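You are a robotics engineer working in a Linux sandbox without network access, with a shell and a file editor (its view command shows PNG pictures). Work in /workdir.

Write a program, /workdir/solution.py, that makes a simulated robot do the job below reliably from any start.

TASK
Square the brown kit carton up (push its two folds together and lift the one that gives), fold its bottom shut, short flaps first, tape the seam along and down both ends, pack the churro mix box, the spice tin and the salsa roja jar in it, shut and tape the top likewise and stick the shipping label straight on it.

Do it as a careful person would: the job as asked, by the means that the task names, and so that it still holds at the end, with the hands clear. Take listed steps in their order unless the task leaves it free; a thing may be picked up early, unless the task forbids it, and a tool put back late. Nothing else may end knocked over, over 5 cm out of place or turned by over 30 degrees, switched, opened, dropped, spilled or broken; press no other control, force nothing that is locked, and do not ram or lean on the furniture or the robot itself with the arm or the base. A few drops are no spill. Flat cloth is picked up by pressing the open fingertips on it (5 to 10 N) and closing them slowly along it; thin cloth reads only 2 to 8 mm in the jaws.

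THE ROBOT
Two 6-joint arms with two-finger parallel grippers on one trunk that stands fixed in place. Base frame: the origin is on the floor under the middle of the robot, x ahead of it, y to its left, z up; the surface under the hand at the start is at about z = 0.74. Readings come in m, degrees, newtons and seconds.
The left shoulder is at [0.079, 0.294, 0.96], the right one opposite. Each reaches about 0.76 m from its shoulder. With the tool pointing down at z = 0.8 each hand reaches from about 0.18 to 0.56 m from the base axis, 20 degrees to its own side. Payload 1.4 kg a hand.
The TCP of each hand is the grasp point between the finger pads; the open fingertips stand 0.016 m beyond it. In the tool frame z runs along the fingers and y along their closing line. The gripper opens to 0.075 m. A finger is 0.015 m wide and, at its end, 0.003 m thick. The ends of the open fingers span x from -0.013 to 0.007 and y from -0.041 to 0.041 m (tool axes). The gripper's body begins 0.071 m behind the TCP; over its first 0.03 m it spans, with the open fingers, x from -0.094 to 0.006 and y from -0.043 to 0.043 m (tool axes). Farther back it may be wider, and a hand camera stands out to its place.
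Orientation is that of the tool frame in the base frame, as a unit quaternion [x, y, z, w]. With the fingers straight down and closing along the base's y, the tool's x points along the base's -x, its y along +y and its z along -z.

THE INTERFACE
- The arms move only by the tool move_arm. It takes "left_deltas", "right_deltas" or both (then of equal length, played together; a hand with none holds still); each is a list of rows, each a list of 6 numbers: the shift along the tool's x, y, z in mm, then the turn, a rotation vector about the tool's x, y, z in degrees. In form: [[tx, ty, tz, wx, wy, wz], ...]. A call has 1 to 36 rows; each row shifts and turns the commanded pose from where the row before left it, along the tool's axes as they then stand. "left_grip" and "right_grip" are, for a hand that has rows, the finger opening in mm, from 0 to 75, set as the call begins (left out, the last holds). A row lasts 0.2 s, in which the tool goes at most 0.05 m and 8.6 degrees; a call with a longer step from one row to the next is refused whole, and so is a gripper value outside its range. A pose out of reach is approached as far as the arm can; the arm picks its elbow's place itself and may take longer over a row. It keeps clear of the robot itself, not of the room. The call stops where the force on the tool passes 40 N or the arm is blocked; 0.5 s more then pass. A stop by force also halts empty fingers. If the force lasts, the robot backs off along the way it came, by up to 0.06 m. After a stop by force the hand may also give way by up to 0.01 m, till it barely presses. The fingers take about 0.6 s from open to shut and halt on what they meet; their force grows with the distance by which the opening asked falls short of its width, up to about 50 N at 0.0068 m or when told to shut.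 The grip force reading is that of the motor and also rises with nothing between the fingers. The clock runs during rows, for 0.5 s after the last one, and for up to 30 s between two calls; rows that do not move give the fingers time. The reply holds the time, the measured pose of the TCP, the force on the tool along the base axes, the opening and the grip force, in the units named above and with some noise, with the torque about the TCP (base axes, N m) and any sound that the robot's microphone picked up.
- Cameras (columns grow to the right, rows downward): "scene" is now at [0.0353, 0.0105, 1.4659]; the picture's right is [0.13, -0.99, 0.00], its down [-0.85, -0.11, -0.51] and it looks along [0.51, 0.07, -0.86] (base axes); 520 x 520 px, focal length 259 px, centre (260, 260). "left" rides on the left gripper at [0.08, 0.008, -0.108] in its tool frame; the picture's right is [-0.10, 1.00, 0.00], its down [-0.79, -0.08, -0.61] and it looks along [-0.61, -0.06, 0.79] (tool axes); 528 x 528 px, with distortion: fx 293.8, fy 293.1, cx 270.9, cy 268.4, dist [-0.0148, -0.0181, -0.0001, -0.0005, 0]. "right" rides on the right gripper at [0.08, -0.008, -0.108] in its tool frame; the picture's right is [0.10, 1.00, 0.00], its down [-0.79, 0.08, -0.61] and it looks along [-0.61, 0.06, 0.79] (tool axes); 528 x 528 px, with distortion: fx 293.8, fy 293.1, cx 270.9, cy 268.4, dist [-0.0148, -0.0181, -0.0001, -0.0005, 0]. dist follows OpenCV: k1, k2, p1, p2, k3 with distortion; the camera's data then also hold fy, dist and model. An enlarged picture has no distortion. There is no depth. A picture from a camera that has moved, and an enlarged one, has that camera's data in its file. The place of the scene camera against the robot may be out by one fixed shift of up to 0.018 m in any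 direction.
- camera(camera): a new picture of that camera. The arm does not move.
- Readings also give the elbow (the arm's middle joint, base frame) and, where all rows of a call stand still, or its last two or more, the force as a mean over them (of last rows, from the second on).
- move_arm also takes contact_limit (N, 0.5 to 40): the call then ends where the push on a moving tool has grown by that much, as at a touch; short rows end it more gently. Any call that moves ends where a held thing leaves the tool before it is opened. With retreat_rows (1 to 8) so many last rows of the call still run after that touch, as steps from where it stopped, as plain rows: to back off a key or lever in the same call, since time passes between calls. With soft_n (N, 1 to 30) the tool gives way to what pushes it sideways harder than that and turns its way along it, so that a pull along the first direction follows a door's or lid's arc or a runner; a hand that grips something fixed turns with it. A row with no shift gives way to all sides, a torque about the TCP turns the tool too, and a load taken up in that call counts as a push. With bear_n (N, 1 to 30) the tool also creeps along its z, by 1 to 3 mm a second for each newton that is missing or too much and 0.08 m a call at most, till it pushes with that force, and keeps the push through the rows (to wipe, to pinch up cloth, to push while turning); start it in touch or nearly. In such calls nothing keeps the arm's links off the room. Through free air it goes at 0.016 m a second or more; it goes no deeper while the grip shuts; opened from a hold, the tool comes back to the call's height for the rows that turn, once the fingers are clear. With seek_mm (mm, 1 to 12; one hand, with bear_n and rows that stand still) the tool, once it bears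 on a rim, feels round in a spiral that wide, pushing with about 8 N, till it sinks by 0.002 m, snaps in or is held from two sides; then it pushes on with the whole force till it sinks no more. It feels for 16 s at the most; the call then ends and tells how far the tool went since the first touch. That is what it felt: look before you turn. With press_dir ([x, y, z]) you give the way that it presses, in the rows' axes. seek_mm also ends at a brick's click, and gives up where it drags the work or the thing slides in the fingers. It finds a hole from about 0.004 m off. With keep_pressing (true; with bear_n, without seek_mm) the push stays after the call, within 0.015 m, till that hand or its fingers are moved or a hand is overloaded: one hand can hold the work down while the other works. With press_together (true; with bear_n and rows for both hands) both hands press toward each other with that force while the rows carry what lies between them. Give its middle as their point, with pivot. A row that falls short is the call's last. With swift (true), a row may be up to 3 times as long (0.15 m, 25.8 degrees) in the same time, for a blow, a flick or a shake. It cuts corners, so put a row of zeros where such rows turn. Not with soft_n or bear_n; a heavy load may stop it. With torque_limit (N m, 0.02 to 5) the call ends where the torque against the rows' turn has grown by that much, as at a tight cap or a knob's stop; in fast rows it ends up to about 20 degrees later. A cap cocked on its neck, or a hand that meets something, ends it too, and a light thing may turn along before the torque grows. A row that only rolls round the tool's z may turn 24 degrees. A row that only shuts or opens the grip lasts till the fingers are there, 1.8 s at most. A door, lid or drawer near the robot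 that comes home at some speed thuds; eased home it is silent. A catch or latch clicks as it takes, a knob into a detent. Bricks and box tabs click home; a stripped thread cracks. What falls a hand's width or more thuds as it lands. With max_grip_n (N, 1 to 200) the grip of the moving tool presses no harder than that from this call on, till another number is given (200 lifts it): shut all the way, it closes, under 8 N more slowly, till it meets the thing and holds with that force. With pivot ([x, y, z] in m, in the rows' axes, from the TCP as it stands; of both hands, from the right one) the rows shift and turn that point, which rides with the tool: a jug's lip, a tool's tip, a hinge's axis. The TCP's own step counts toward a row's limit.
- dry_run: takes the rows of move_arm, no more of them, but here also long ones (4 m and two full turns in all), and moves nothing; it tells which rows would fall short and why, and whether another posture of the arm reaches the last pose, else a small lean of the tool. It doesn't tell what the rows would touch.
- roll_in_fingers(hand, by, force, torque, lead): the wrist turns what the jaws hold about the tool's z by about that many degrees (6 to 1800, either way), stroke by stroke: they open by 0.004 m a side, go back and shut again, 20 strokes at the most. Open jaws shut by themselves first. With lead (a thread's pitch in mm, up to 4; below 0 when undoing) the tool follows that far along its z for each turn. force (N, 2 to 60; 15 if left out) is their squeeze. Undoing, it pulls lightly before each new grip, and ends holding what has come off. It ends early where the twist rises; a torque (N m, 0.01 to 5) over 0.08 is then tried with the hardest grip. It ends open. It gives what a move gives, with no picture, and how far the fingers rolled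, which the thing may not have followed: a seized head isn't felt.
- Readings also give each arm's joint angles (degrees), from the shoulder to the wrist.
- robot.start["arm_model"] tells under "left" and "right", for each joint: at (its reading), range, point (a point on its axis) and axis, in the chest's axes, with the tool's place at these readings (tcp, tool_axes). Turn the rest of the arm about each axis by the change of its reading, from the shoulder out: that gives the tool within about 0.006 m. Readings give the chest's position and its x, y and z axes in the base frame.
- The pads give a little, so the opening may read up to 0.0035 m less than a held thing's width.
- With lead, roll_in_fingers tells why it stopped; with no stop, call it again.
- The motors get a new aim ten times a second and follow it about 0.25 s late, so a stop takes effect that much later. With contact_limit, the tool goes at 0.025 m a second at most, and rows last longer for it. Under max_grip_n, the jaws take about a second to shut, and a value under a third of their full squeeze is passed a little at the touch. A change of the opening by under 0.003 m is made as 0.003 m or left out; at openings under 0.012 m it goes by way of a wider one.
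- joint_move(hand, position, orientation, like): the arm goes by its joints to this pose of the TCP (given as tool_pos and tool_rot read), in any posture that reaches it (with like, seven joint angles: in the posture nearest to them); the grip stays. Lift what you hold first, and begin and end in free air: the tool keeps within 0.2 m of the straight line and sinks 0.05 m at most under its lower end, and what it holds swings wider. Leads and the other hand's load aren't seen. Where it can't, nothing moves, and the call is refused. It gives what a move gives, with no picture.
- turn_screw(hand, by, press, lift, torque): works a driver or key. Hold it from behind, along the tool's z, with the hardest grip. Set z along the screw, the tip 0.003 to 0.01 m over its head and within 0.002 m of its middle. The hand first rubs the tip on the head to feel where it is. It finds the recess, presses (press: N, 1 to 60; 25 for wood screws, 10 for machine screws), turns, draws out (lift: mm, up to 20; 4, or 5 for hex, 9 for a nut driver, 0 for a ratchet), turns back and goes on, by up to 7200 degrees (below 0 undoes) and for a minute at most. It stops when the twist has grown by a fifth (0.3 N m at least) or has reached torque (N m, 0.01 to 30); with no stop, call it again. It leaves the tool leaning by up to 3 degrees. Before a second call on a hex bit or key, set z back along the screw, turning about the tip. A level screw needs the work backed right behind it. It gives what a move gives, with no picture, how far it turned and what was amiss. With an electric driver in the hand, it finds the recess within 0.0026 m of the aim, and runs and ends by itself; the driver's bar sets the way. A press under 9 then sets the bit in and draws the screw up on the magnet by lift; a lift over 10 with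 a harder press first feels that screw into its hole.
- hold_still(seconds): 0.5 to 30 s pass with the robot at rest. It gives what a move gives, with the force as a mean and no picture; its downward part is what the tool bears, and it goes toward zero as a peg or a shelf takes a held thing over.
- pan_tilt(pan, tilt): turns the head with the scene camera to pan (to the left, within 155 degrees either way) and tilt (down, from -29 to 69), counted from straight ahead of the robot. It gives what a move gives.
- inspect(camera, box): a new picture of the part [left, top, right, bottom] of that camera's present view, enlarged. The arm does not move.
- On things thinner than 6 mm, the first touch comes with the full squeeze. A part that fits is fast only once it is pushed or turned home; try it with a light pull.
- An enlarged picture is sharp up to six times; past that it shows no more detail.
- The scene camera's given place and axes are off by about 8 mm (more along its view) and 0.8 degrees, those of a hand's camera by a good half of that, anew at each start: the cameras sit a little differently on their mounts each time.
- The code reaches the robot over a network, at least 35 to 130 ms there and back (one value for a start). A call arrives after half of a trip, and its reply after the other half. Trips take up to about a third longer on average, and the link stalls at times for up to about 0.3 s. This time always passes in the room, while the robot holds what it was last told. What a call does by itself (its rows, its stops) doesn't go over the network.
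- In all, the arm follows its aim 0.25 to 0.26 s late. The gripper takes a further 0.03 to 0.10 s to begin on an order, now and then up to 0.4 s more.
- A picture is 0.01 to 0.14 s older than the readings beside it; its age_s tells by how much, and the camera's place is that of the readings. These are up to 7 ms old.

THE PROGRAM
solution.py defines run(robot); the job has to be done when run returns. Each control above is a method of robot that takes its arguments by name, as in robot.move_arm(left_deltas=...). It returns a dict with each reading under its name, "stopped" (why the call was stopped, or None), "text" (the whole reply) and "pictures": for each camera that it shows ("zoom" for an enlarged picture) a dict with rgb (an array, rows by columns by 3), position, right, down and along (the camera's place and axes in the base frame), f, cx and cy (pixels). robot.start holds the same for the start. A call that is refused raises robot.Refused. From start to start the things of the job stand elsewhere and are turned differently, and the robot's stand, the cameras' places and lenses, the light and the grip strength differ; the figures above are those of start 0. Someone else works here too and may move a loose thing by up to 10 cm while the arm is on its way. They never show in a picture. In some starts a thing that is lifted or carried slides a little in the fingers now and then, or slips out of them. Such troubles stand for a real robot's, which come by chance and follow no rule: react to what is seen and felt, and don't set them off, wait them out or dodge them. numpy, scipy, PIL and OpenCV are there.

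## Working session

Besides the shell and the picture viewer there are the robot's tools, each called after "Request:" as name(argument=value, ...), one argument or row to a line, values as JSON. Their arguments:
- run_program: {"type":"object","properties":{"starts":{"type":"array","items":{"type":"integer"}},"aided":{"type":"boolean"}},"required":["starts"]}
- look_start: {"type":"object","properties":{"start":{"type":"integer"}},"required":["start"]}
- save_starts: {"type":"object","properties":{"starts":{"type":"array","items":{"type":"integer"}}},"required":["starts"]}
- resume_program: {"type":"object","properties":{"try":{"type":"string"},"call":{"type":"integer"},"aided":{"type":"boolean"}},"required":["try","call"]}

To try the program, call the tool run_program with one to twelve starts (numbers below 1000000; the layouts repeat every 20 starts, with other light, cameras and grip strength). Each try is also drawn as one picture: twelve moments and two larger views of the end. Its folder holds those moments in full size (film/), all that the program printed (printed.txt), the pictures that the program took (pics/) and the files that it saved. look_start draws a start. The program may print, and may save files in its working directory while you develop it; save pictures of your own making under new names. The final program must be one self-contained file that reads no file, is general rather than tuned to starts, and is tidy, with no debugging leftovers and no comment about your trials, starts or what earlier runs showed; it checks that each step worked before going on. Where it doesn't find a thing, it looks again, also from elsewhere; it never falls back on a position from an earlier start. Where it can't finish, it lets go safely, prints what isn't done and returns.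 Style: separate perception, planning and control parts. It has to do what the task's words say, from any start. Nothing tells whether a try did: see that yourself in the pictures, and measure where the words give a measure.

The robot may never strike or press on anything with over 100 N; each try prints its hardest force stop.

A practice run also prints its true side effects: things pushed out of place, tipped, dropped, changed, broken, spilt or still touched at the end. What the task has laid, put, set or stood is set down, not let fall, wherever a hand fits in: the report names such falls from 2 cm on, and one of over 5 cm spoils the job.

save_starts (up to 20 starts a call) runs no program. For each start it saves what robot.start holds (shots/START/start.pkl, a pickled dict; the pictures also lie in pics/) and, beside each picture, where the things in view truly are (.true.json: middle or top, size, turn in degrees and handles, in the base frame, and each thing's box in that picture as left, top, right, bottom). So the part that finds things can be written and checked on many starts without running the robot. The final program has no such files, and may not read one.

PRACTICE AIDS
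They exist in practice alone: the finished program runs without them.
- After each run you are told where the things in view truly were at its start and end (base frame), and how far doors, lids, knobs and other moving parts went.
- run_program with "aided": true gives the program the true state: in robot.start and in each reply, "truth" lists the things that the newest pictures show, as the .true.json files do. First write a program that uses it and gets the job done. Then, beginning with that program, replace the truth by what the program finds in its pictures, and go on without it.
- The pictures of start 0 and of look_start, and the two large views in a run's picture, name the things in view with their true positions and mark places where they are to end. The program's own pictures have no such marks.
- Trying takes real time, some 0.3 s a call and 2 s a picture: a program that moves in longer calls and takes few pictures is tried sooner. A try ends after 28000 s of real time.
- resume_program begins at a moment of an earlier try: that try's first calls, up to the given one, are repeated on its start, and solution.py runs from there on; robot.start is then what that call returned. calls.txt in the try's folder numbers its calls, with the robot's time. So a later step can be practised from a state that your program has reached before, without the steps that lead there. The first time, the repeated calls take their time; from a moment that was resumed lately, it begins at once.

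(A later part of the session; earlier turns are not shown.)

```bash
cd /workdir; sed -n 361,700p src/80_job.py; cat src/90_run.py
```

```text
            if uncreased:
                self.crease(uncreased[0])
            else:
                self.overbend_short_flaps()
                self.creased = True

    def shut_long_flaps(self):
        """Folds the far long flap and pins it, then folds the near one; the left hand stays on both."""
        rig, across = self.rig, self.carton.lid[:3, 1]
        grip, poses, pushes, spreading = planned(*plan_long_flaps(self.carton, self.room.without("carton")), "shut the long flaps")
        *far, above = poses[RIGHT]
        if self.carton.long[1] > 15:
            grip = shifted(grip, .045 * Z)
        rig.travel({LEFT: shifted(grip, .055 * Z), RIGHT: above}, {LEFT: GRIPPING_GAP, RIGHT: 0})
        self.expect_carton()
        rig.stroke({LEFT: [grip]})
        origin = rig.lag(LEFT)
        rig.grip({LEFT: .001}, max_grip_n=200)
        gripped = rig.widths[LEFT] > .0015
        self.fold(RIGHT, far, pushes[RIGHT], Aim(grip, -4 * Z) if gripped else None)
        pin, beyond = Aim(rig.aims[RIGHT].T, -PINNING * Z), rig.lag(RIGHT) @ across
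        if beyond > .004:  # so near the seam, the fingers would be in the other flap's way
            rig.stroke({RIGHT: [Aim(shifted(pin.T, (beyond + .005) * across), -6 * Z)]})
        rig.stroke({LEFT: [grip], RIGHT: [pin]})
        if rig.lag(RIGHT)[2] > .018:
            raise Failure("the fingers have slipped off a long flap")
        drift = gripped * (origin - rig.lag(LEFT)) @ across * across
        self.note_carton(self.carton.but(place=self.carton.place + drift))
        if not gripped:
            place = self.carton.place
            self.see_carton()
            drift = (self.carton.place - place) * [1, 1, 0]
            rig.travel({LEFT: shifted(grip, drift)})
        *near, above = [shifted(T, drift) for T in poses[LEFT]]
        rig.grip({LEFT: .03})
        rig.stroke({LEFT: [shifted(grip, .055 * Z + drift)]}, speed=.15)
        rig.stroke({LEFT: [raised(LEFT, above, .03), above]}, speed=.2, turning=40, openings={LEFT: 0})
        drift = drift + self.fold(LEFT, near, pushes[LEFT], pin)
        spreading = [Aim(shifted(T, drift), -force * Z) for T, force in zip(spreading, SPREADING)]
        rig.stroke({LEFT: spreading[:2], RIGHT: [pin]})
        lack = np.clip(rig.lag(LEFT) @ across, 0, .022)
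        rig.stroke({LEFT: [Aim(shifted(aim.T, -lack / 2 * across), aim.force) for aim in spreading[2:]]}, openings={LEFT: HOLDING_GAP + lack})
        rig.lift_off(RIGHT)
        if abs(rig.lag(LEFT)[2]) > .012 or abs(rig.lag(LEFT) @ across) > .014:
            raise Failure("the long flaps do not lie flat")
        self.note_carton(self.carton.but(short=90, long=90))

    def take_gun(self):
        for _ in range(3):
            self.stage_gun()
            try:
                if self.take(RIGHT, GUN, TAPING_GRASP):
                    return
            except Stopped:
                if self.rig.loads[RIGHT]:
                    raise
                self.rig.stroke({RIGHT: [backed(self.rig.tool(RIGHT), APPROACH)]}, openings={RIGHT: OPEN}, max_grip_n=200)
                self.find(GUN)
        raise Failure("the tape gun could not be picked up")

    def bring_gun(self, place):
        """Brings the roller just over a place on the tape's way; a gun that pivots meanwhile is taken anew."""
        for _ in range(3):
            self.take_gun()
            roller = Roller(self.rig, self.carton)
            self.rig.travel({RIGHT: roller.aim(*place, .035).T})
            if not self.gun_has_pivoted():
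                roller.sight()
                roller.glide((*place, .01))
                return roller
            self.put(RIGHT, self.poses[GUN])
        raise Failure("the tape gun does not stay straight in the fingers")

    def prepare_taping(self):
        """Brings the carton within both arms' reach, shuts it, and measures it with the camera of the hand that is to guide the gun."""
        if self.carton.off(self.places.taping) > .035 or tapability(self.carton, self.room.without("carton")) < 0:
            with contextlib.suppress(NoWay):
                self.shift(self.places.taping, .012)
        if self.taped < 2:
            self.shut_long_flaps()
        seen = self.see_carton()
        carton, fit = self.sight_carton(self.carton, hand=RIGHT)
        if fit > SURE:
            self.note_carton(carton)
        elif not seen:
            raise Failure("the carton is not to be seen")

    def lay(self, roller, part, places):
        """Rolls one of the four parts of the tape on; a part that was done before makes no sound, but for its gaps."""
        if not self.rig.aims[RIGHT].force.any():
            roller.land(*places[0])
        roller.roll(places, lambda start, end: part >= self.taped or any(start + .022 < gap < end + .012 for gap in self.gaps))
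        self.taped = max(self.taped, part + 1)
        self.note_carton(roller.carton)

    def tape(self):
        """Runs one strip up the right wall, along the seam and down the left wall, and cuts it."""
        self.prepare_taping()
        (wall, first_half, second_half), lid = TAPE_WAY, self.carton.lid
        last, hold = planned(*plan_taping(self.carton, self.room.without("carton")), "hold the carton against the roller")
        whole = self.taped < 2 or min(self.gaps, default=0) < second_half[0][0]
        rig, roller = self.rig, self.bring_gun((first_half if whole else second_half)[0])
        if self.taped < 2:
            roller.feel(*first_half[0])
            roller.glide((*first_half[0], .014), (-END - BEND / 2, 106, .025), (-END - BEND, 110, .028), (*wall[0], .025), (*wall[0], .01))
            self.lay(roller, 0, wall)
            roller.glide(wall[-1], (-END - BEND, 110, .01), (-END - BEND / 2, 106, .014), (*first_half[0], .012))
        if whole:
            self.lay(roller, 1, first_half)
        if not rig.idle(LEFT):
            self.lift_left()
        self.lay(roller, 2, second_half)
        hold = Aim(self.carton.lid @ inv(lid) @ hold.T, hold.force)
        roller.glide(second_half[-1], (END, last, .012), (END + BEND / 2, last, .02), (END + BEND, last, .022))
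        rig.travel({LEFT: shifted(hold.T, .03 * Z)}, {LEFT: 0})
        rig.stroke({LEFT: [hold.T, Aim(hold.T, hold.force * Z), hold]})
        roller.glide((END + BEND, last, .03), (BRINK, last, .025), (BRINK, last, .006))
        self.lay(roller, 3, [(BRINK, last), (TAIL, last)])
        roller.glide((TAIL, last), (TAIL + .01, last, .008))
        self.lift_left()
        roller.glide(*CUTTING)
        self.put(RIGHT, self.poses[GUN])

    def lift_left(self):
        self.rig.lift_off(LEFT)
        self.rest(LEFT)

    def seal(self):
        """Folds the upper end shut, short flaps first, and tapes it; gaps in the tape are gone over again."""
        if self.taped < 4:
            self.stage_gun()
            self.fold_short_flaps()
            self.tape()
        while not self.tape_is_whole() and self.mendings < 3:
            self.mendings += 1
            self.tape()
        if len(self.gaps):
            print("A part of the seam has stayed bare.")
        self.taped, self.creased, self.gaps, self.mendings = 0, False, [], 0

    def tape_is_whole(self):
        self.rest(*HANDS)
        self.see_carton(self.carton.but(long=SPRUNG))
        if self.carton.long.min() < 80:
            self.taped = 0
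            raise Failure("the tape does not hold the flaps")
        self.gaps = find_gaps(self.rig.view("scene", apply(self.carton.lid, CORNERS * [.16, .12, .02])), self.carton)
        return not len(self.gaps)

    # ---- packing and labelling ----

    def pick_for_packing(self, name, beside):
        """Picks one of the goods up with a grasp that leaves room in the carton, after laying it handier if need be."""
        grips, rooms = plan_packing_grasps(self.carton, name, beside)

        def handier():
            goals = free_places(name, self.poses[name][:2, 3], self.table, self.room.without(name, "table"), Swept(cartons=[self.carton]))
            goals = goals[np.argsort(effort(goals, self.poses[name]) - 4 * goals[:, 1, 3])[:600]]
            picks = packing_picks(name, goals, grips, rooms, self.room.without(name)).max((1, 2))
            return goals[picks > -9], effort(goals[picks > -9], self.poses[name]) - picks[picks > -9]

        for _ in range(4):
            scores = packing_picks(name, self.poses[name][None], grips, rooms, self.room.without(name))[0]
            side, k = np.unravel_index(scores.argmax(), scores.shape)
            if scores.max() <= -9:
                self.carry(name, handier)
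            elif self.take(LEFT, name, symmetries(name)[side] @ grips[k]):
                self.rig.loads[LEFT].T = self.rig.loads[LEFT].T @ symmetries(name)[side]
                return grips[k]
        raise Failure(f"the {name} could not be picked up")

    def pack(self, name):
        """Sets one of the goods down on the carton's floor."""
        rig = self.rig
        if name in self.packed:
            return
        if self.carton.off(self.places.packing) > .05 or roominess(self.carton) < roominess(self.carton.but(place=self.places.packing)) - .002:
            self.shift(self.places.packing, .012)
        self.rest(RIGHT)
        beside = [s for other, T in self.packed.items() for s in thing_solids(other, self.carton.ground @ T)]
        grip = self.pick_for_packing(name, beside)
        self.see_carton()
        way = plan_packing_way(self.carton, name, grip, beside)
        rig.travel({LEFT: way[-1]})
        self.expect_carton()
        for level, legs in ((5, way[5:4:-1]), (2, way[4:1:-1]), (0, [*way[1::-1], Aim(way[0], -1.5 * Z)])):
            rig.stroke({LEFT: legs}, speed=.09)
            if level == 2:
                rig.settle(LEFT)
            if rig.lag(LEFT)[2] < -.018:
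                rig.stroke({LEFT: way[level + 1:]})
                raise Failure(f"the {name} does not go down into the carton")
        if not rig.holds(LEFT):
            raise Failure(f"the {name} has slipped out of the fingers")
        self.packed[name] = resting_in(name, inv(self.carton.ground) @ rig.tool(LEFT) @ rig.loads[LEFT].T)
        rig.loads[LEFT] = None
        rig.grip({LEFT: gripped_width(name) + .012}, max_grip_n=200)
        rig.stroke({LEFT: way[1:]}, speed=.15)

    def label_on_feeder(self):
        return self.confirm(LABEL, [self.rig.view("scene", apply(self.poses[LABEL], CORNERS * .11))], self.poses[LABEL])

    def label_on_carton(self):
        """The label's place on the carton's top, if it is there."""
        lid = self.carton.lid @ pose(BOARD * Z)
        for hand in (None, RIGHT):
            view = self.look_from(hand, lid[:3, 3]) if hand else self.rig.view("scene", apply(lid, CORNERS * [.16, .12, .02]))
            place, fit = fit_thing([view], LABEL, self.carton.place - [0, 0, 90], (.05, .05, 15), pose((lid[2, 3] - SHAPES[LABEL][1]) * Z))
            if fit > LIKELY:
                return place_of(inv(self.carton.ground) @ planar(*place, TABLE))

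    def pinch_label(self, pinch):
        """Takes the label by its overhang and lifts it; the fingers go in deeper each time that it stays behind."""
        rig, label = self.rig, self.poses[LABEL]
        rig.travel({LEFT: backed(label @ pinch, .045)}, {LEFT: PINCH_GAP})
        shift, fit = find_label_shift(rig.view(LEFT), label)
        if fit < SURE and not self.label_on_feeder():
            raise Failure("the label is not where it was")
        for deeper in (.004, .009, .014):
            at = label @ pose((fit > SURE) * shift @ label[:3, :3] * [1, .5, 1] + [0, deeper, -DROOP]) @ pinch
            rig.stroke({LEFT: [backed(at, .035)]}, speed=.08)
            rig.settle(LEFT)
            rig.stroke({LEFT: [at]}, speed=.08)
            rig.grip({LEFT: 0}, wait=.6)
            rig.stroke({LEFT: [shifted(at, .015 * Z), shifted(at, .07 * Z)]}, speed=.06)
            shift, fit = find_label_shift(rig.view(LEFT), label)
            if fit < .6:
                return
            rig.stroke({LEFT: [backed(shifted(at, .07 * Z), .045)]}, openings={LEFT: PINCH_GAP})
        raise Failure("the fingers miss the label")

    def lay_label(self):
        """Lays the label along the seam and presses it on."""
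        rig = self.rig

        def plan(carton):
            return plan_label(self.poses[LABEL], carton, self.room.without(LABEL, "carton"))

        def score(place):
            goal, solids = self.carton.but(place=place), self.room.without("carton")
            room = clearance(surface_points(goal.faces()), .02, solids[1:] + thing_solids(GUN, self.homes[GUN]))
            return min(plan(goal)[1], plan_turning(self.carton, goal, 0, solids)[1] + .5, 40 * room, .7) - self.carton.off(place)

        if plan(self.carton)[1] < .35:
            best = max(self.places.labelling, key=score)
            if score(best) > plan(self.carton)[1]:
                self.shift(best, .012)
        self.rest(*HANDS)
        if not self.label_on_feeder():
            self.find(LABEL, around(self.poses[LABEL], .13))
        pinch, held, spot, laying, taps = planned(*plan(self.carton), "stick the label on")
        self.pinch_label(pinch)
        del self.room.solids[LABEL]
        rig.loads[LEFT] = Load(LABEL, held)
        rig.travel({LEFT: laying[0]})
        if self.label_on_feeder():
            rig.loads[LEFT] = None
            raise Failure("the fingers missed the label")
        self.expect_carton()
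        rig.stroke({LEFT: laying[1:]}, speed=.05)
        rig.loads[LEFT], self.labelled = None, True
        rig.travel({RIGHT: shifted(taps[0], .03 * Z)}, {RIGHT: .04})
        rig.stroke({RIGHT: [taps[0], Aim(taps[0], -TAPPING * Z)]}, speed=.08)
        rig.grip({LEFT: .008})
        away = shifted(laying[-1], -.03 * spot[:3, 1])
        rig.stroke({LEFT: [away, raised(LEFT, away, .04)]}, speed=.05)
        self.rest(LEFT)
        for width in (.056, .016):
            rig.stroke({RIGHT: [rig.aims[RIGHT].T, shifted(rig.aims[RIGHT].T, .012 * Z)]})
            rig.grip({RIGHT: width})
            rig.stroke({RIGHT: [aim for T in taps for aim in (shifted(T, .01 * Z), T, Aim(T, -TAPPING * Z), Aim(T, -TAPPING * Z), T, shifted(T, .01 * Z))]},
                       speed=.08)
            taps = taps[::-1]
        rig.stroke({RIGHT: [raised(RIGHT, taps[0], .05)]})

    def stick_label(self):
        if not self.labelled:
            self.lay_label()
        self.rest(*HANDS)
        self.see_carton()
        place = self.label_on_carton()
        if place is None:
            self.find(LABEL, around(self.poses[LABEL], .06))
            self.labelled = False
            raise Failure("the label has stayed on the feeder")
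        if abs(wrap(place[2] + 90, 180)) > 10:
            print("The label has come to lie askew.")

    # ---- the whole job ----

    def other_states(self):
        """What else the carton may look like after a step that went amiss."""
        carton = self.carton
        if carton.stance == LYING and carton.loose:
            return [carton.but(corner=corner) for corner in (FLAT, 25, 45, 65, 90)] + [Carton(carton.place, ON_FLAPS)]
        if carton.stance == LYING:
            return [Carton(carton.place, ON_BOTTOM), Carton(carton.place, ON_FLAPS, short=90, long=90)]
        states = [carton.but(long=SPRUNG if carton.long.min() > 80 else 90)] * bool(self.taped)
        if carton.loose:
            return states + [Carton(carton.place, corner=corner) for corner in (60, 90) if carton.short.max() < 20]
        return states + [Carton(carton.place, short=90, long=90)] * (not self.packed)

    def recover(self):
        if self.creased and self.taped < 2:
            self.note_carton(self.carton.but(long=np.minimum(self.carton.long, SPRUNG)))
        self.let_go()
        if self.places:
            self.see_carton(*self.other_states())
            if self.carton.long.min() < 80:
                self.taped = min(self.taped, 1)
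        for name in sorted(set(self.fallen) - set(self.packed)):
            self.retrieve(name)

    def attempt(self, title, step, *arguments):
        """Does a step, with a fresh look and a new beginning where it fails."""
        for self.tries in range(1, ATTEMPTS + 1):
            try:
                if self.tries > 1:
                    self.recover()
                return step(*arguments)
            except Failure as failure:
                if self.tries == ATTEMPTS:
                    raise
                print(f"At {self.rig.reply['clock']:.0f} s, {title}: {failure}. Trying again.")

    def steps(self):
        return [("finding the things", self.survey), ("squaring the carton", self.square_up),
                ("standing it bottom up", self.stand_up), ("shutting and taping its bottom", self.seal),
                ("turning it over", self.turn_over), *((f"packing the {name}", self.pack, name) for name in GOODS),
                ("shutting and taping its top", self.seal), ("sticking the label on", self.stick_label),
                ("putting the tape gun back", self.return_gun)]


def run(robot):
    job = Job(robot)
    steps = job.steps()
    try:
        while steps:
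            job.attempt(*steps[0])
            steps.pop(0)
    except (Failure, robot.Refused) as failure:
        print(f"Stopped because {failure}. Not done:", "; ".join(step[0] for step in steps))
    for ending in (("letting go", job.let_go), ("putting the tape gun back", job.return_gun), ("letting go", job.let_go)):
        try:
            job.attempt(*ending)
        except (Failure, robot.Refused) as failure:
            print(f"Could not finish {ending[0]}: {failure}.")
```

```bash
cd /workdir; cat src/54_carton.py
```

```text
# ======================================================================================
# Planning: strokes on the carton
# ======================================================================================

SKID = .006  # so far open, the right hand's lower finger rides on the table and the upper one meets the fold
FOLD_TIPS = {LEFT: fingertip(0, -1), RIGHT: fingertip(SKID, 1)}
SQUEEZE, CARTON_WEIGHT = 10., .9


def poses_of(aims):
    return np.array([aim.T for aim in aims])


def fold_aim(carton, hand, style, along, up, force=(0, 0), lean=51):
    """A fingertip at a place in the carton's cross-section."""
    tilt, skew = style
    R = rot(Z, skew) @ rot(X, tilt) @ frame(SIDE[hand] * sin(lean) * X - cos(lean) * Z, -Y)
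    return Aim(carton.ground @ placed(R, FOLD_TIPS[hand], np.array([along, 0, up])),
               carton.ground[:3, :3] @ [force[0], 0, force[1]], FOLD_TIPS[hand])


def raising(carton, styles, corner, push, slack=0.):
    """Both hands on the two folds at this corner angle, pushed toward each other."""
    fold = np.array([LENGTH / 2, BOARD]) + (BREADTH + slack) * np.array([cos(corner), sin(corner)])
    force = push * unit(fold + [LENGTH / 2, 0])
    lean = np.interp(corner, [50, 100], [51, 62])
    return {LEFT: fold_aim(carton, LEFT, styles[LEFT], -LENGTH / 2 - slack, .002, (force[0], -3), lean),
            RIGHT: fold_aim(carton, RIGHT, styles[RIGHT], *fold, -force)}


def skidding(carton, styles, off, up, push=0., press=0.):
    """Both hands beside the folds of the flat carton."""
    return {LEFT: fold_aim(carton, LEFT, styles[LEFT], -LENGTH / 2 - off, .002 + up, (push, -press)),
            RIGHT: fold_aim(carton, RIGHT, styles[RIGHT], LENGTH / 2 + BREADTH + off, .007 + up, (-push, -press))}


def squaring_strokes(carton, styles):
    steps = [skidding(carton, styles, .02, up) for up in (.04, 0)] + [raising(carton, styles, c, 0) for c in (30, 70, 100, 135)]
    return {hand: poses_of([step[hand] for step in steps]) for hand in HANDS}


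def plan_squaring(places, table, solids):
    """For each place of the flat carton: each hand's tilt and skew for squaring it there, and a score."""
    styles = {LEFT: [(tilt, skew) for tilt in (0, 10, 20) for skew in (-15, 0, 15)], RIGHT: [(0, skew) for skew in (-25, -12, 0)]}
    origin = Carton((0, 0, 0), corner=FLAT)
    strokes = {hand: np.array([squaring_strokes(origin, dict.fromkeys(HANDS, style))[hand] for style in styles[hand]])
               for hand in HANDS}
    dislikes = {hand: np.abs(np.array(styles[hand]) - [10 * (hand == LEFT), 0]).sum(1) / 100 for hand in HANDS}
    outline = edge_points(origin.faces())
    for place in places:
        T = planar(*place, 0)
        room = clearance(apply(T, outline), 0, solids[1:])
        if min(apply(T, [[-.14, 0, 0], [.29, 0, 0]])[:, 0]) < table[0] + .04 or room < .001:
            yield None, -9
        else:
            scores = {hand: graded(merit(hand, T @ strokes[hand], hand_balls(0), solids, .005), dislikes[hand]) for hand in HANDS}
            yield ({hand: styles[hand][scores[hand].argmax()] for hand in HANDS},
                   sum(score.max() for score in scores.values()) - 40 * max(.016 - room, 0))


def attitudes(directions, rolls=range(0, 360, 30)):
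    return np.array([frame(z, Z + .01 * Y) @ rot(Z, roll) for z in directions for roll in rolls])


def cone(axis, angles):
    """Directions at these angles from an axis."""
    axes = frame(axis, np.array([.3, .5, .8]))
    return [axes @ (sin(a) * heading(b) + cos(a) * Z) for a in angles for b in np.arange(0, 360, min(360, 15 / (sin(a) + .01)))]


def touching(hand, strokes, boards, solids, width=0., spare=0.):
    """The merit of strokes (n, steps, 4, 4) in which only the tips may touch each step's boards, or come within the spare distance."""
    balls = hand_balls(width)
    merits = merit(hand, strokes, balls, solids, .012)
    away = np.linalg.norm(balls[:, None, :3] - [fingertip(width, finger) for finger in (-1, 1)], axis=-1).min(1)
    body = np.c_[balls[:, :3], balls[:, 3] + np.minimum(.08 * away - .002, .004)][away > .012]
    for k, step in enumerate(boards):
        keep = merits > 0
        middles, radii = arm_balls(hand, inverse(hand, strokes[keep, k])[0], body)
        merits[keep] = np.minimum(merits[keep], (clearance(middles, radii, step) + .005 - spare) / (.008 + spare))
    return merits


def at_tips(axes, points, tip=fingertip()):
    """Tool poses (n, steps, 4, 4) with axes (n, steps or 1, 3, 3) that have the tip at the points (steps, 3)."""
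    axes = np.broadcast_to(axes, (len(axes), len(points), 3, 3))
    poses = np.broadcast_to(np.eye(4), axes.shape[:2] + (4, 4)).copy()
    poses[..., :3, :3], poses[..., :3, 3] = axes, points - axes @ tip
    return poses


def approached(strokes, shifts, steps=(0,)):
    """Strokes (n, steps, 4, 4) followed by the poses from which they are begun or to which they are left."""
    extra = strokes[:, steps].copy()
    extra[..., :3, 3] += shifts
    return np.concatenate([strokes, extra], 1)


def graded(merits, dislikes):
    return np.where(merits > 0, merits - dislikes, -9)


def pick(strokes, merits, dislikes):
    scores = graded(merits, dislikes)
    return strokes[scores.argmax()], scores.max()


def strained(hand, poses, forces):
    """The joint angles that are commanded for the fingertips to exert the forces, and the share of each that they then exert."""
    q = inverse(hand, poses)[0]
    yielding, share = straining(hand, q, fingertip(), forces)
    return q + yielding, share


STRAINED_SLACK = .012  # the robot keeps the commanded postures apart as well, but they need less room


def pick_pair(strokes, scores, balls, enough=.03, forces=None):
    """The best stroke of each hand among those in which the two arms keep apart, step by step."""
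    best, bodies = {}, {}
    for hand in HANDS:
        usable = np.flatnonzero(scores[hand] > -9)
        if not len(usable):
            return None, -9
        poses = strokes[hand][usable]
        q = np.stack([inverse(hand, poses)[0]] + ([strained(hand, poses, forces[hand][usable])[0]] if forces else []), 1)
        middles, radii = arm_balls(hand, q, balls[hand])
        intrusion = (radii - SIDE[hand] * middles[..., 1]).max(-1).mean((1, 2))
        chosen = np.union1d(*(np.argsort(weight * intrusion - scores[hand][usable])[:12] for weight in (0, 25)))
        best[hand], bodies[hand] = usable[chosen], (middles[chosen], radii)
    slack = STRAINED_SLACK * np.arange(1 + bool(forces))
    room = np.array([(apart((middles, bodies[LEFT][1]), bodies[RIGHT]).min(-1) + slack).min(-1) for middles in bodies[LEFT][0]])
    joint = graded(np.minimum(1.5 * room / enough - .5, 1), 1 - (scores[LEFT][best[LEFT], None] + scores[RIGHT][best[RIGHT]]) / 2)
    chosen = np.unravel_index(joint.argmax(), joint.shape)
    return {hand: strokes[hand][best[hand][k]] for hand, k in zip(HANDS, chosen)}, joint.max()


PAD_SLANTS = [(0, 0)] + [(r * cos(a), r * sin(a)) for r in (7, 14) for a in range(0, 360, 45)]  # up to here the rubber meets a board
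BARE_SLANTS = [(r * cos(a), r * sin(a)) for r in (28, 42, 55) for a in range(0, 360, 45)]


def slanted(normal, slants, rolls=range(0, 360, 30)):
    """Tool axes that lean from a board's inward normal by these angles toward the tool's x and y, and how far they lean."""
    leans = np.array([turn([y, -x, 0]) for x, y in slants])
    return (attitudes([normal], rolls)[:, None] @ leans).reshape(-1, 3, 3), np.tile(np.linalg.norm(slants, axis=1), len(rolls))


def sliding_way(flat, goal, solids):
    """The places through which the flat carton comes to the goal, on a bow where that takes it round something."""
    outline = edge_points(flat.but(place=(0, 0, 0)).faces())
    shares = np.linspace(0, 1, 9)[:, None]

    def way(bow):
        return flat.place + shares * (goal - flat.place) + 4 * shares * (1 - shares) * bow

    def score(bow):
        room = clearance(np.array([apply(planar(*place, 0), outline) for place in way(bow)[1:-1]]), 0, solids[1:])
        return np.minimum(room, .02).sum() - np.abs(bow) @ [.1, .1, .0003]

    return way(max(np.array(list(itertools.product((0, -.02, -.04), (0, -.03), (0, 6)))), key=score))[::2]


def plan_sliding(start, goal, table, solids):
    """Fingertips pressed on the flat carton along its way, and their opening: both hands steer it, or else the right one draws it."""
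    path = np.array([planar(*place, TABLE) for place in sliding_way(start, goal.place, solids)])

    def presses(hand, alongs, slants, width):
        axes, leans = slanted(-Z, slants)
        spots = np.array([(x, y, .009 + .02 * max(x, 0)) for x in alongs for y in (0, -.035, -.075)])
        strokes = np.concatenate([path @ at_tips(axes[:, None], spot[None]) for spot in spots])
        merits = merit(hand, approached(strokes, .03 * Z), hand_balls(width), solids, .012) * (strokes[..., 0, 3].min(1) > table[0] + .03)
        return strokes, graded(merits, np.tile(leans / 50, len(spots)) + np.repeat(3 * np.abs(spots - [alongs[0], 0, 0]).sum(1), len(axes)))

    if abs(goal.place[2] - start.place[2]) > 5:
        strokes, scores = {}, {}
        for hand, alongs in ((LEFT, (-.06, -.085, -.02)), (RIGHT, (.17, .22))):
            strokes[hand], scores[hand] = presses(hand, alongs, PAD_SLANTS, 0)
        poses, score = pick_pair(strokes, scores, dict.fromkeys(HANDS, hand_balls(0)))
        if score > -9:
            return (poses, 0), score
    strokes, scores = presses(RIGHT, (.075, .03, .12), [(0, 0), (8, 0), (15, 0), (-12, 0)], OPEN)
    return ({RIGHT: strokes[scores.argmax()]}, OPEN), scores.max()


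def turning_path(start, goal, angle, lift):
    """Poses of the carton as it is lifted, rolled about its length and set down."""
    corners = apply(inv(start.T), start.faces().reshape(-1, 3))
    path = [start.T]
    for t in np.linspace(0, 1, 2 + max(1, abs(angle) // 22)):
        place = start.place + (goal.place - start.place) * t
        middle = start.T[:3, 3] + (goal.T[:3, 3] - start.T[:3, 3]) * t
        R = rot(Z, place[2] - start.place[2]) @ start.T[:3, :3] @ rot(X, angle * t)
        path.append(pose([*middle[:2], TABLE + lift - (corners @ R[2]).min()], R))
    return np.array(path + [pose(goal.T[:3, 3], path[-1][:3, :3])])


LEADING_GAP = .07  # of the fingers round a flap


def plan_flap_grip(carton, end, wall, path, bends, solids):
    """A hand that holds a flap, bent out by these angles along the carton's path: its poses, then those to come from and to leave to."""
    side = rot(Y, 180 - 90 * WALLS.index(wall))
    crease = side @ ([0, end * LONG_HINGE, (BREADTH + BOARD) / 2] if wall in LONG else [0, end * SHORT_HINGE, (LENGTH + BOARD) / 2])
    flaps = path @ np.array([pose(crease, side @ rot(X, end * bend)) for bend in bends])
    styles = np.array(list(itertools.product((0, -.022, .022, -.04, .04), (.042, .053, .064), range(-60, 61, 10), (-1, 1))))
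    grips = np.array([pose([along, end * out, 0], rot(Z, lean) @ frame(-end * Y, sign * X)) for along, out, lean, sign in styles])
    balls = hand_balls(LEADING_GAP)
    flap = solid(np.eye(4), [LENGTH if wall in LONG else BREADTH, 2 * FLAP, 0])
    fitting = clearance(np.array([apply(grip, balls[:, :3]) for grip in grips]), balls[:, 3], [flap]) > .007
    styles, grips = styles[fitting], grips[fitting]
    strokes = approached(flaps @ grips[:, None], .06 * end * np.array([path[0, :3, 1], flaps[-1, :3, 1]]), (0, -1))
    others = sheets(np.delete(carton.faces(), 4 + 2 * WALLS.index(wall) + (end > 0), 0))
    boards = [[(T @ inv(carton.T) @ board, half) for board, half in others] for T in (*path, path[0], path[-1])]
    plans = []
    for hand in HANDS:
        merits = np.minimum(*(touching(hand, strokes[:, steps], [boards[k] for k in steps], solids, width, .01)
                              for steps, width in (([0, -3, -2, -1], LEADING_GAP), (range(1, len(path) - 1), BOARD))))
        crossing = np.maximum(-SIDE[hand] * apply_all(strokes[:, 0], -.2 * Z)[:, 1], 0)
        poses, score = pick(strokes, merits, np.abs(styles - [0, .042, 0, 0]) @ [6, 8, .003, 0] + 4 * crossing + .3 * (wall in SHORT))
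        plans.append(((hand, poses), score))
    return max(plans, key=lambda plan: plan[1])


def plan_leading(start, goal, solids):
    """Sliding the carton by one of the flaps that stand out."""
    path = turning_path(start, goal, 0, .002)
    if start.stance == LYING:
        flaps = itertools.product([-1] * (not start.base) + [1] * bool(start.long.max() < 20), ("back", *SHORT))
    else:
        flaps = [(1, wall) for wall, angle in zip(LONG, start.long) if angle < 20]
    return max((plan_flap_grip(start, *flap, path, np.zeros(len(path)), solids) for flap in flaps),
               key=lambda plan: plan[1], default=(None, -9))


STANDING = np.array([(0, 0, 0), (20, 3, .004), (40, 0, .016), (60, 4, .018), (78, 7, .012), (78, 7, 0), (90, -4, 0)])  # roll, flap's bend, lift
FIRST_BENDS = (18, 0), (26, 4), (34, 10)  # of the flap as it is taken, and how much of that stays


def plan_standing(lying, goal, solids):
    """Rolling the carton up by the upper flap of its near end; its far lower edge is set down first."""
    corners = apply(inv(lying.T), lying.faces().reshape(-1, 3))
    edge = np.array([0, corners[:, 1].max(), -FLANK])
    upright = pose(goal.T[:3, 3], goal.ground[:3, :3] @ rot(X, -90))
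    path = []
    for roll, _, lift in STANDING:
        t = min(roll / STANDING[-2, 0], 1)
        R = rot(Z, t * (goal.place[2] - lying.place[2])) @ lying.T[:3, :3] @ rot(X, -roll)
        path.append(placed(R, edge, apply(lying.T, edge) * (1 - t) + apply(upright, edge) * t + lift * Z))
    for bend, lasting in FIRST_BENDS:
        plan, score = plan_flap_grip(lying, -1, "back", np.array(path), np.r_[bend, STANDING[1:, 1] + lasting], solids)
        if score > -9:
            return plan, score - .6 * (lasting > 0) - .07 * lasting
    return plan, score


TURNING_GAPS = .07, .055, .04  # of the left fingers


def plan_turning(start, goal, angle, solids):
    """For a carton with a shut end: the left hand's two fingertips turn it, the right hand's one is its pivot."""
    path = turning_path(start, goal, angle, .015 if angle else .003)
    ends = {hand: apply_all(path, -SIDE[hand] * END * X) for hand in HANDS}
    boards = [[solid(T, [2 * END, .25, 2 * FLANK])] for T in path]
    styles = np.array(list(itertools.product([-14, -7, 0, 6, 12] + [-45, -30, 28, 40] * (not angle), range(0, 360, 15))))
    grips = np.array([rot(X, roll) @ frame(X, Z) @ rot(Y, skew) for skew, roll in styles])
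    left = at_tips(path[:, :3, :3] @ grips[:, None], ends[LEFT])
    outward = .025 * path[[0, -1], :3, 0]
    picks = [(*pick(left, touching(LEFT, approached(left, -outward, (0, -1)), boards, solids, width),
                    np.abs(styles[:, 0]) / 70 + 15 * (TURNING_GAPS[0] - width)), width) for width in TURNING_GAPS]
    left, left_score, width = max(picks, key=lambda found: found[1])
    yaws = np.array([rot(Z, azimuth(T[:3, 0])) for T in path])
    axes, leans = slanted(-X, PAD_SLANTS + BARE_SLANTS)
    right = at_tips(yaws @ axes[:, None], ends[RIGHT])
    right, right_score = pick(right, touching(RIGHT, approached(right, outward, (0, -1)), boards, solids), leans / 100)
    return ({LEFT: left, RIGHT: right}, path[:, :3, 0], width), min(left_score, right_score)


def on_flap(carton, wall, angle, radius, along=0.):
    """A point on the outside of an upper flap that is folded in by the angle, and the way to push it."""
    out = {"left": -X, "right": X, "front": Y, "back": -Y}[wall]
    hinge = out * LENGTH / 2 + (SHORT_HINGE - LONG_HINGE) * Z if wall in SHORT else out * BREADTH / 2
    normal = out * cos(angle) + Z * sin(angle)
    point = hinge + radius * (Z * cos(angle) - out * sin(angle)) + BOARD * normal + along * (Y if wall in SHORT else X)
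    return apply(carton.lid, point), -carton.lid[:3, :3] @ normal


def against_flap(carton, wall, steps, axes, along):
    """For shut fingers with axes (n, steps or 1, 3, 3) that just touch a flap at each angle and radius: the strokes, the flap's
    normals, how far the tips stay off it because its edge meets the fingers' side, and the ways in which they push."""
    points, normals = map(np.array, zip(*(on_flap(carton, wall, angle, radius, along) for angle, radius in steps)))
    radial = np.array([on_flap(carton, wall, angle, radius + 1, along)[0] for angle, radius in steps]) - points
    strokes = at_tips(axes, points)
    out, ahead = (np.einsum("nsij,si->nsj", strokes[..., :3, :3], axis) @ (finger_edges(0) - fingertip()).T for axis in (radial, normals))
    off, more = (np.where(out < reach - np.array(steps)[:, 1:], ahead, 0).max(-1) for reach in (FLAP, FLAP + .01))
    strokes[..., :3, 3] -= off[..., None] * normals
    return strokes, normals, off, unit(.01 * normals - (more - off)[..., None] * radial)


CREASED = 27  # the angle at which a short flap rests after its creasing


def plan_creasing(carton, wall, solids):
    """Bending a flap in between the jaws, which unlike a push cannot set a loose carton askew."""
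    plans = []
    for deepest in (54, 50, 45):
        bends = -np.array([0, .33 * deepest, .66 * deepest, deepest, CREASED])
        plan, score = plan_flap_grip(carton, 1, wall, np.array([carton.T] * len(bends)), bends, solids)
        plans.append((plan, score + (deepest - 47) / 10 * (score > -9)))
    return max(plans, key=lambda plan: plan[1])


def plan_overbending(carton, solids):
    """Each hand bends its creased short flap far past level with its shut fingers, which may lie along it at last."""
    steps = [(0, .058), (30, .058), (58, .056), (85, .052), (108, .052), (128, .055), (152, .058)]
    boards = [sheets(carton.but(short=max(angle, CREASED)).faces()) for angle, _ in steps[:-2]]
    boards += 2 * [sheets(carton.faces()[[0, 2, 5, 9]])]
    styles = np.array(list(itertools.product(range(0, 24, 4), (-20, -10, 0, 10, 20), (-20, -10, 0, 10, 20))))
    strokes, scores, pushes = {}, {}, {}
    for hand in HANDS:
        axes = np.array([carton.lid[:3, :3] @ rot(X, roll) @ rot(Y, -SIDE[hand] * lean) @ frame(-Z, heading(yaw - 90))
                         for lean, yaw, roll in styles])
        strokes[hand], pushes[hand], off, _ = against_flap(carton, hand, steps, axes[:, None], -.036)
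        passing = clearance(*arm_balls(hand, inverse(hand, strokes[hand][:, -2])[0], hand_balls(0)), sheets(carton.faces()[[5]]))
        merits = np.minimum(touching(hand, strokes[hand], boards, solids), passing / .015)
        scores[hand] = graded(merits, np.abs(styles - [8, 0, 0]) @ [.01, .005, .008] + 60 * np.maximum(off[:, -1] - .004, 0))
    poses, score = pick_pair(strokes, scores, dict.fromkeys(HANDS, hand_balls(0)), .02)
    return (poses, pushes), score


ALONG_SEAM = {LEFT: -.055, RIGHT: .015}  # where each hand works on the long flaps
PLOUGHING = 0, 18, 36, 54, 66, 78, 90  # the angles through which a long flap is folded
RADII = {LEFT: (.06, .056, .054, .055, .056, .055, .053), RIGHT: (.06, .056, .054, .052, .053, .054, .052)}  # of the fingertips meanwhile
AHEAD = {LEFT: (0,) * 7, RIGHT: (0, 0, 0, .007, .007, .005, 0)}  # of the aims, for the slack that the stiffest part of the fold takes up
STRAYING = {LEFT: (4, 4, 4, 4, 4, 3, 2), RIGHT: (4, 4, 4, 3, 1.6, 1.5, 1.3)}  # the most force with which they keep to these
GRIPPING_GAP, HOLDING_GAP = .06, .042  # of the left fingers round the near flap, and on both flaps
PINNING, BACKING = 19., 4.5  # the forces that hold the flaps down, and the carton against a push
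SPREADING = 10, 11, 13, PINNING
SPRUNG = 50  # the angle to which a shut long flap springs back


def ploughs(carton, hand, axes):
    """Strokes, with the poses to come from, in which the shut fingers' side bears steeply on a long flap's edge; and their pushes."""
    strokes, _, _, pushes = against_flap(carton, LONG[hand == LEFT], list(zip(PLOUGHING, RADII[hand])), axes, ALONG_SEAM[hand])
    return approached(strokes, -.025 * pushes[:, :1]), pushes


def plan_long_flaps(carton, solids):
    """The right hand ploughs the far flap down while the left grips the near one, and pins it while the left ploughs the near one
    down, twists on the spot and spreads its fingers over both."""
    R, count = carton.lid[:3, :3], len(PLOUGHING)

    def boards(far, near):
        return sheets(carton.but(short=90, long=np.minimum([far, near], 90)).faces())

    def awkward(pushes, best, span):
        return np.abs(np.degrees(np.arcsin(-pushes[:, :3, 2])) - best).max(1) / span

    def weak(hand, poses):
        return 5 * (1 - strained(hand, poses, -PINNING * Z)[1])

    def steady(strokes, *forces):
        return np.broadcast_to(forces, (len(strokes), len(forces), 3))

    pins = attitudes(cone(unit([-.5, .1, -1]), (0, 12, 24)), range(0, 360, 20))
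    axes = np.concatenate([R @ np.array([rot(X, roll * share) for share in (1, 1, 1, 1, .8, .3, 0)]) @ pins[:, None] for roll in (15, 30, 36, 42)])
    right, pushes = ploughs(carton, RIGHT, axes)
    usable = awkward(pushes, 58, 15) < 1
    right, pushes = right[usable], pushes[usable]
    merits = touching(RIGHT, right, [boards(angle + 25, 0) for angle in PLOUGHING] + [boards(0, 0)], solids)
    swinging = sheets([carton.but(long=angle).faces()[9] for angle in (30, 45)])
    passing = clearance(*arm_balls(RIGHT, inverse(RIGHT, right[:, count - 1])[0], hand_balls(0)), swinging)
    merits = np.minimum(merits, (passing - .014) / .018)
    scores = {RIGHT: graded(merits, awkward(pushes, 58, 15) + 1 + right[:, count - 1, 2, 2] + weak(RIGHT, right[:, count - 1]))}
    forces = {RIGHT: np.concatenate([10 * pushes, steady(right, 0 * Z, *[R @ [0, -BACKING, -PINNING]] * count, *[-PINNING * Z] * 5)], 1)}

    styles = np.array(list(itertools.product((10, 20, 28, 36, 45), (-10, 0, 10, 20), (-60, -90), (0, 10, 20))))
    leans = np.array([rot(Y, -lean) @ frame(-Z, -X) for lean in styles[:, 0]])
    holds = np.array([rot(Z, yaw) for yaw in styles[:, 1]]) @ leans

    def twisted(share, least=0):
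        return np.array([R @ rot(X, max(roll * share, least)) @ hold @ rot(Z, twist * share) for hold, (_, _, twist, roll) in zip(holds, styles)])[:, None]

    left, pushes = ploughs(carton, LEFT, twisted(1))
    grip, normal = on_flap(carton, "back", 0, .048, ALONG_SEAM[LEFT])
    spot = on_flap(carton, "back", 90, RADII[LEFT][-1], ALONG_SEAM[LEFT])[0][None]
    left = np.concatenate([left, at_tips(twisted(.5, 8), spot), at_tips(twisted(0, 8), spot),
                           *(at_tips(twisted(0, roll), spot, fingertip(HOLDING_GAP, -1)) for roll in (8, 0)),
                           approached(at_tips(R @ leans[:, None], grip[None] + BOARD / 2 * normal, 0 * Z), .055 * Z)], 1)
    merits = touching(LEFT, left, [boards(90, angle + 25) for angle in PLOUGHING], solids)
    scores[LEFT] = graded(merits, awkward(pushes, 50, 30) + np.abs(styles[:, :2] - [20, 0]) @ [.01, .005] + weak(LEFT, left[:, count + 4]))
    forces[LEFT] = np.concatenate([steady(left, *[R @ [0, BACKING, -4]] * (count + 1)), 10 * pushes, steady(left, 0 * Z, *np.outer(SPREADING, -Z))], 1)
    steps = {LEFT: [-2] * (count + 1) + [*range(count + 5)], RIGHT: [*range(count + 1)] + [count - 1] * (count + 5)}
    poses, score = pick_pair({LEFT: left[:, steps[LEFT]], RIGHT: right[:, steps[RIGHT]]}, scores,
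                             {LEFT: hand_balls(HOLDING_GAP + .01), RIGHT: hand_balls(0)}, .02, forces)
    if poses is None:
        return None, score
    strokes = {LEFT: poses[LEFT][count + 1:-4], RIGHT: poses[RIGHT][:count + 1]}
    pushes = {hand: ploughs(carton, hand, strokes[hand][None, :count, :3, :3])[1][0] for hand in HANDS}
    return (poses[LEFT][0], strokes, pushes, poses[LEFT][-4:]), score


def gun_pose(roller, way, elevation):
    """The upright gun with its roller at a point; at elevation 0 the handle leads along the way."""
    u = -(way * cos(elevation) + Z * sin(elevation))
    v = Z * cos(elevation) - way * sin(elevation)
    return placed(np.c_[u, v, np.cross(u, v)], ROLLER, roller)


BEND = np.pi / 2 * ROLLER_RADIUS  # the roller's way round an edge
BRINK, TAIL = END + BEND + .012, END + BEND + .052  # where the tape is pressed on a wall, from above down
FIRST_WALL, LAST_WALLS = 112, (2, 10, 18, 26)  # the gun's elevation on the right wall, and the choices on the left one
TAPE_WAY = [[(-TAIL, FIRST_WALL), (-BRINK, FIRST_WALL)], [(-END + .016, 100), (-.06, 95), (-.02, 92)],
            [(-.02, 92), (.018, 68), (.055, 40), (END - .022, 6)]]  # places and elevations up to the left wall
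CUTTING = [(TAIL + .015, 40, .008), (TAIL + .015, 65, .02), (TAIL + .015, 65, .05)]
TAPING_GRASP = gun_grasp(1, -2)
LAYING, HOLDING = 6.5, np.array([-2.5, 0, -17])  # the forces with which tape is rolled on, and the carton held against that


def on_seam(carton, along, elevation, off=0.):
    """The gun with its roller on the tape's way, counted from the middle toward the left end, and the way to press."""
    past = abs(along) - END
    angle = 90 * np.clip(past / BEND, 0, 1)
    normal = -np.sign(along) * sin(angle) * X + cos(angle) * Z
    touch = np.array([-np.clip(along, -END, END), 0, BOARD - max(past - BEND, 0)])
    roller = apply(carton.lid, touch + (ROLLER_RADIUS + off) * normal)
    return gun_pose(roller, -carton.lid[:3, 0], elevation), -carton.lid[:3, :3] @ normal


def plan_taping(carton, solids):
    """The gun's elevation on the left wall, and the left hand's hold on the top meanwhile."""
    axes = attitudes(cone(-Z, (0, 15, 28, 40, 50)))
    spots = np.array(list(itertools.product((-.08, -.045, 0), (-.05, 0, .04), [BOARD])))
    holds = np.concatenate([at_tips(axes[:, None], apply(carton.lid, [spot])) for spot in spots])
    merits = touching(LEFT, approached(holds, .03 * Z), [sheets(carton.but(short=90, long=90).faces())], solids)
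    holds, spots, merits = holds[merits > 0, 0], spots.repeat(len(axes), 0)[merits > 0], merits[merits > 0]
    force, bare = carton.lid[:3, :3] @ HOLDING, hand_balls(gripped_width(GUN))
    commanded, share = strained(LEFT, holds, force)
    lefts = [arm_balls(LEFT, q, hand_balls(0)) for q in (inverse(LEFT, holds)[0], commanded)]
    dislikes = 1.2 * (1 + holds[:, 2, 2]) + 2 * np.abs(spots[:, 1]) + 3 * (1 - share)
    plans = []
    for last in LAST_WALLS * bool(len(holds)):
        steps = [on_seam(carton, along, last, off) for along, off in ((END + BEND, .02), (BRINK, 0), (TAIL + .012, 0))]
        q, margin = inverse(RIGHT, np.array([gun @ TAPING_GRASP for gun, _ in steps]))
        pressing = q + straining(RIGHT, q, apply(inv(TAPING_GRASP), ROLLER), (LAYING + 1) * steps[-1][1])[0]
        rights = arm_balls(RIGHT, q, np.vstack([bare, thing_balls(GUN, inv(TAPING_GRASP))])), arm_balls(RIGHT, np.vstack([q, pressing]), bare)
        own = min(clearance(*rights[1], PLATFORM).min() / .015, (margin.min() - 2) / 8, 1)
        if own > 0:
            room = np.min([apart(left, (middle, radii)) for left, (middles, radii) in zip(lefts, rights) for middle in middles], 0)
            hold, score = pick(holds, np.minimum(np.minimum(merits, own), (room - .012) / .022), dislikes)
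            plans.append(((last, Aim(hold, force)), score))
    return max(plans, key=lambda plan: plan[1], default=(None, -9))


def tapability(carton, solids):
    """Positive where both arms can shut and tape the carton, even if it turns a little meanwhile."""
    cartons = [carton.but(place=carton.place + [0, 0, yaw]) for yaw in (-4, 2)]
    guns = [on_seam(turned, *step)[0] for turned in cartons for step in (*sum(TAPE_WAY, []), *CUTTING)]
    return min((inverse(RIGHT, guns @ TAPING_GRASP)[1].min() - 3) / 10, *(plan_taping(turned, solids)[1] + .2 for turned in cartons),
               plan_long_flaps(carton, solids)[1])
```

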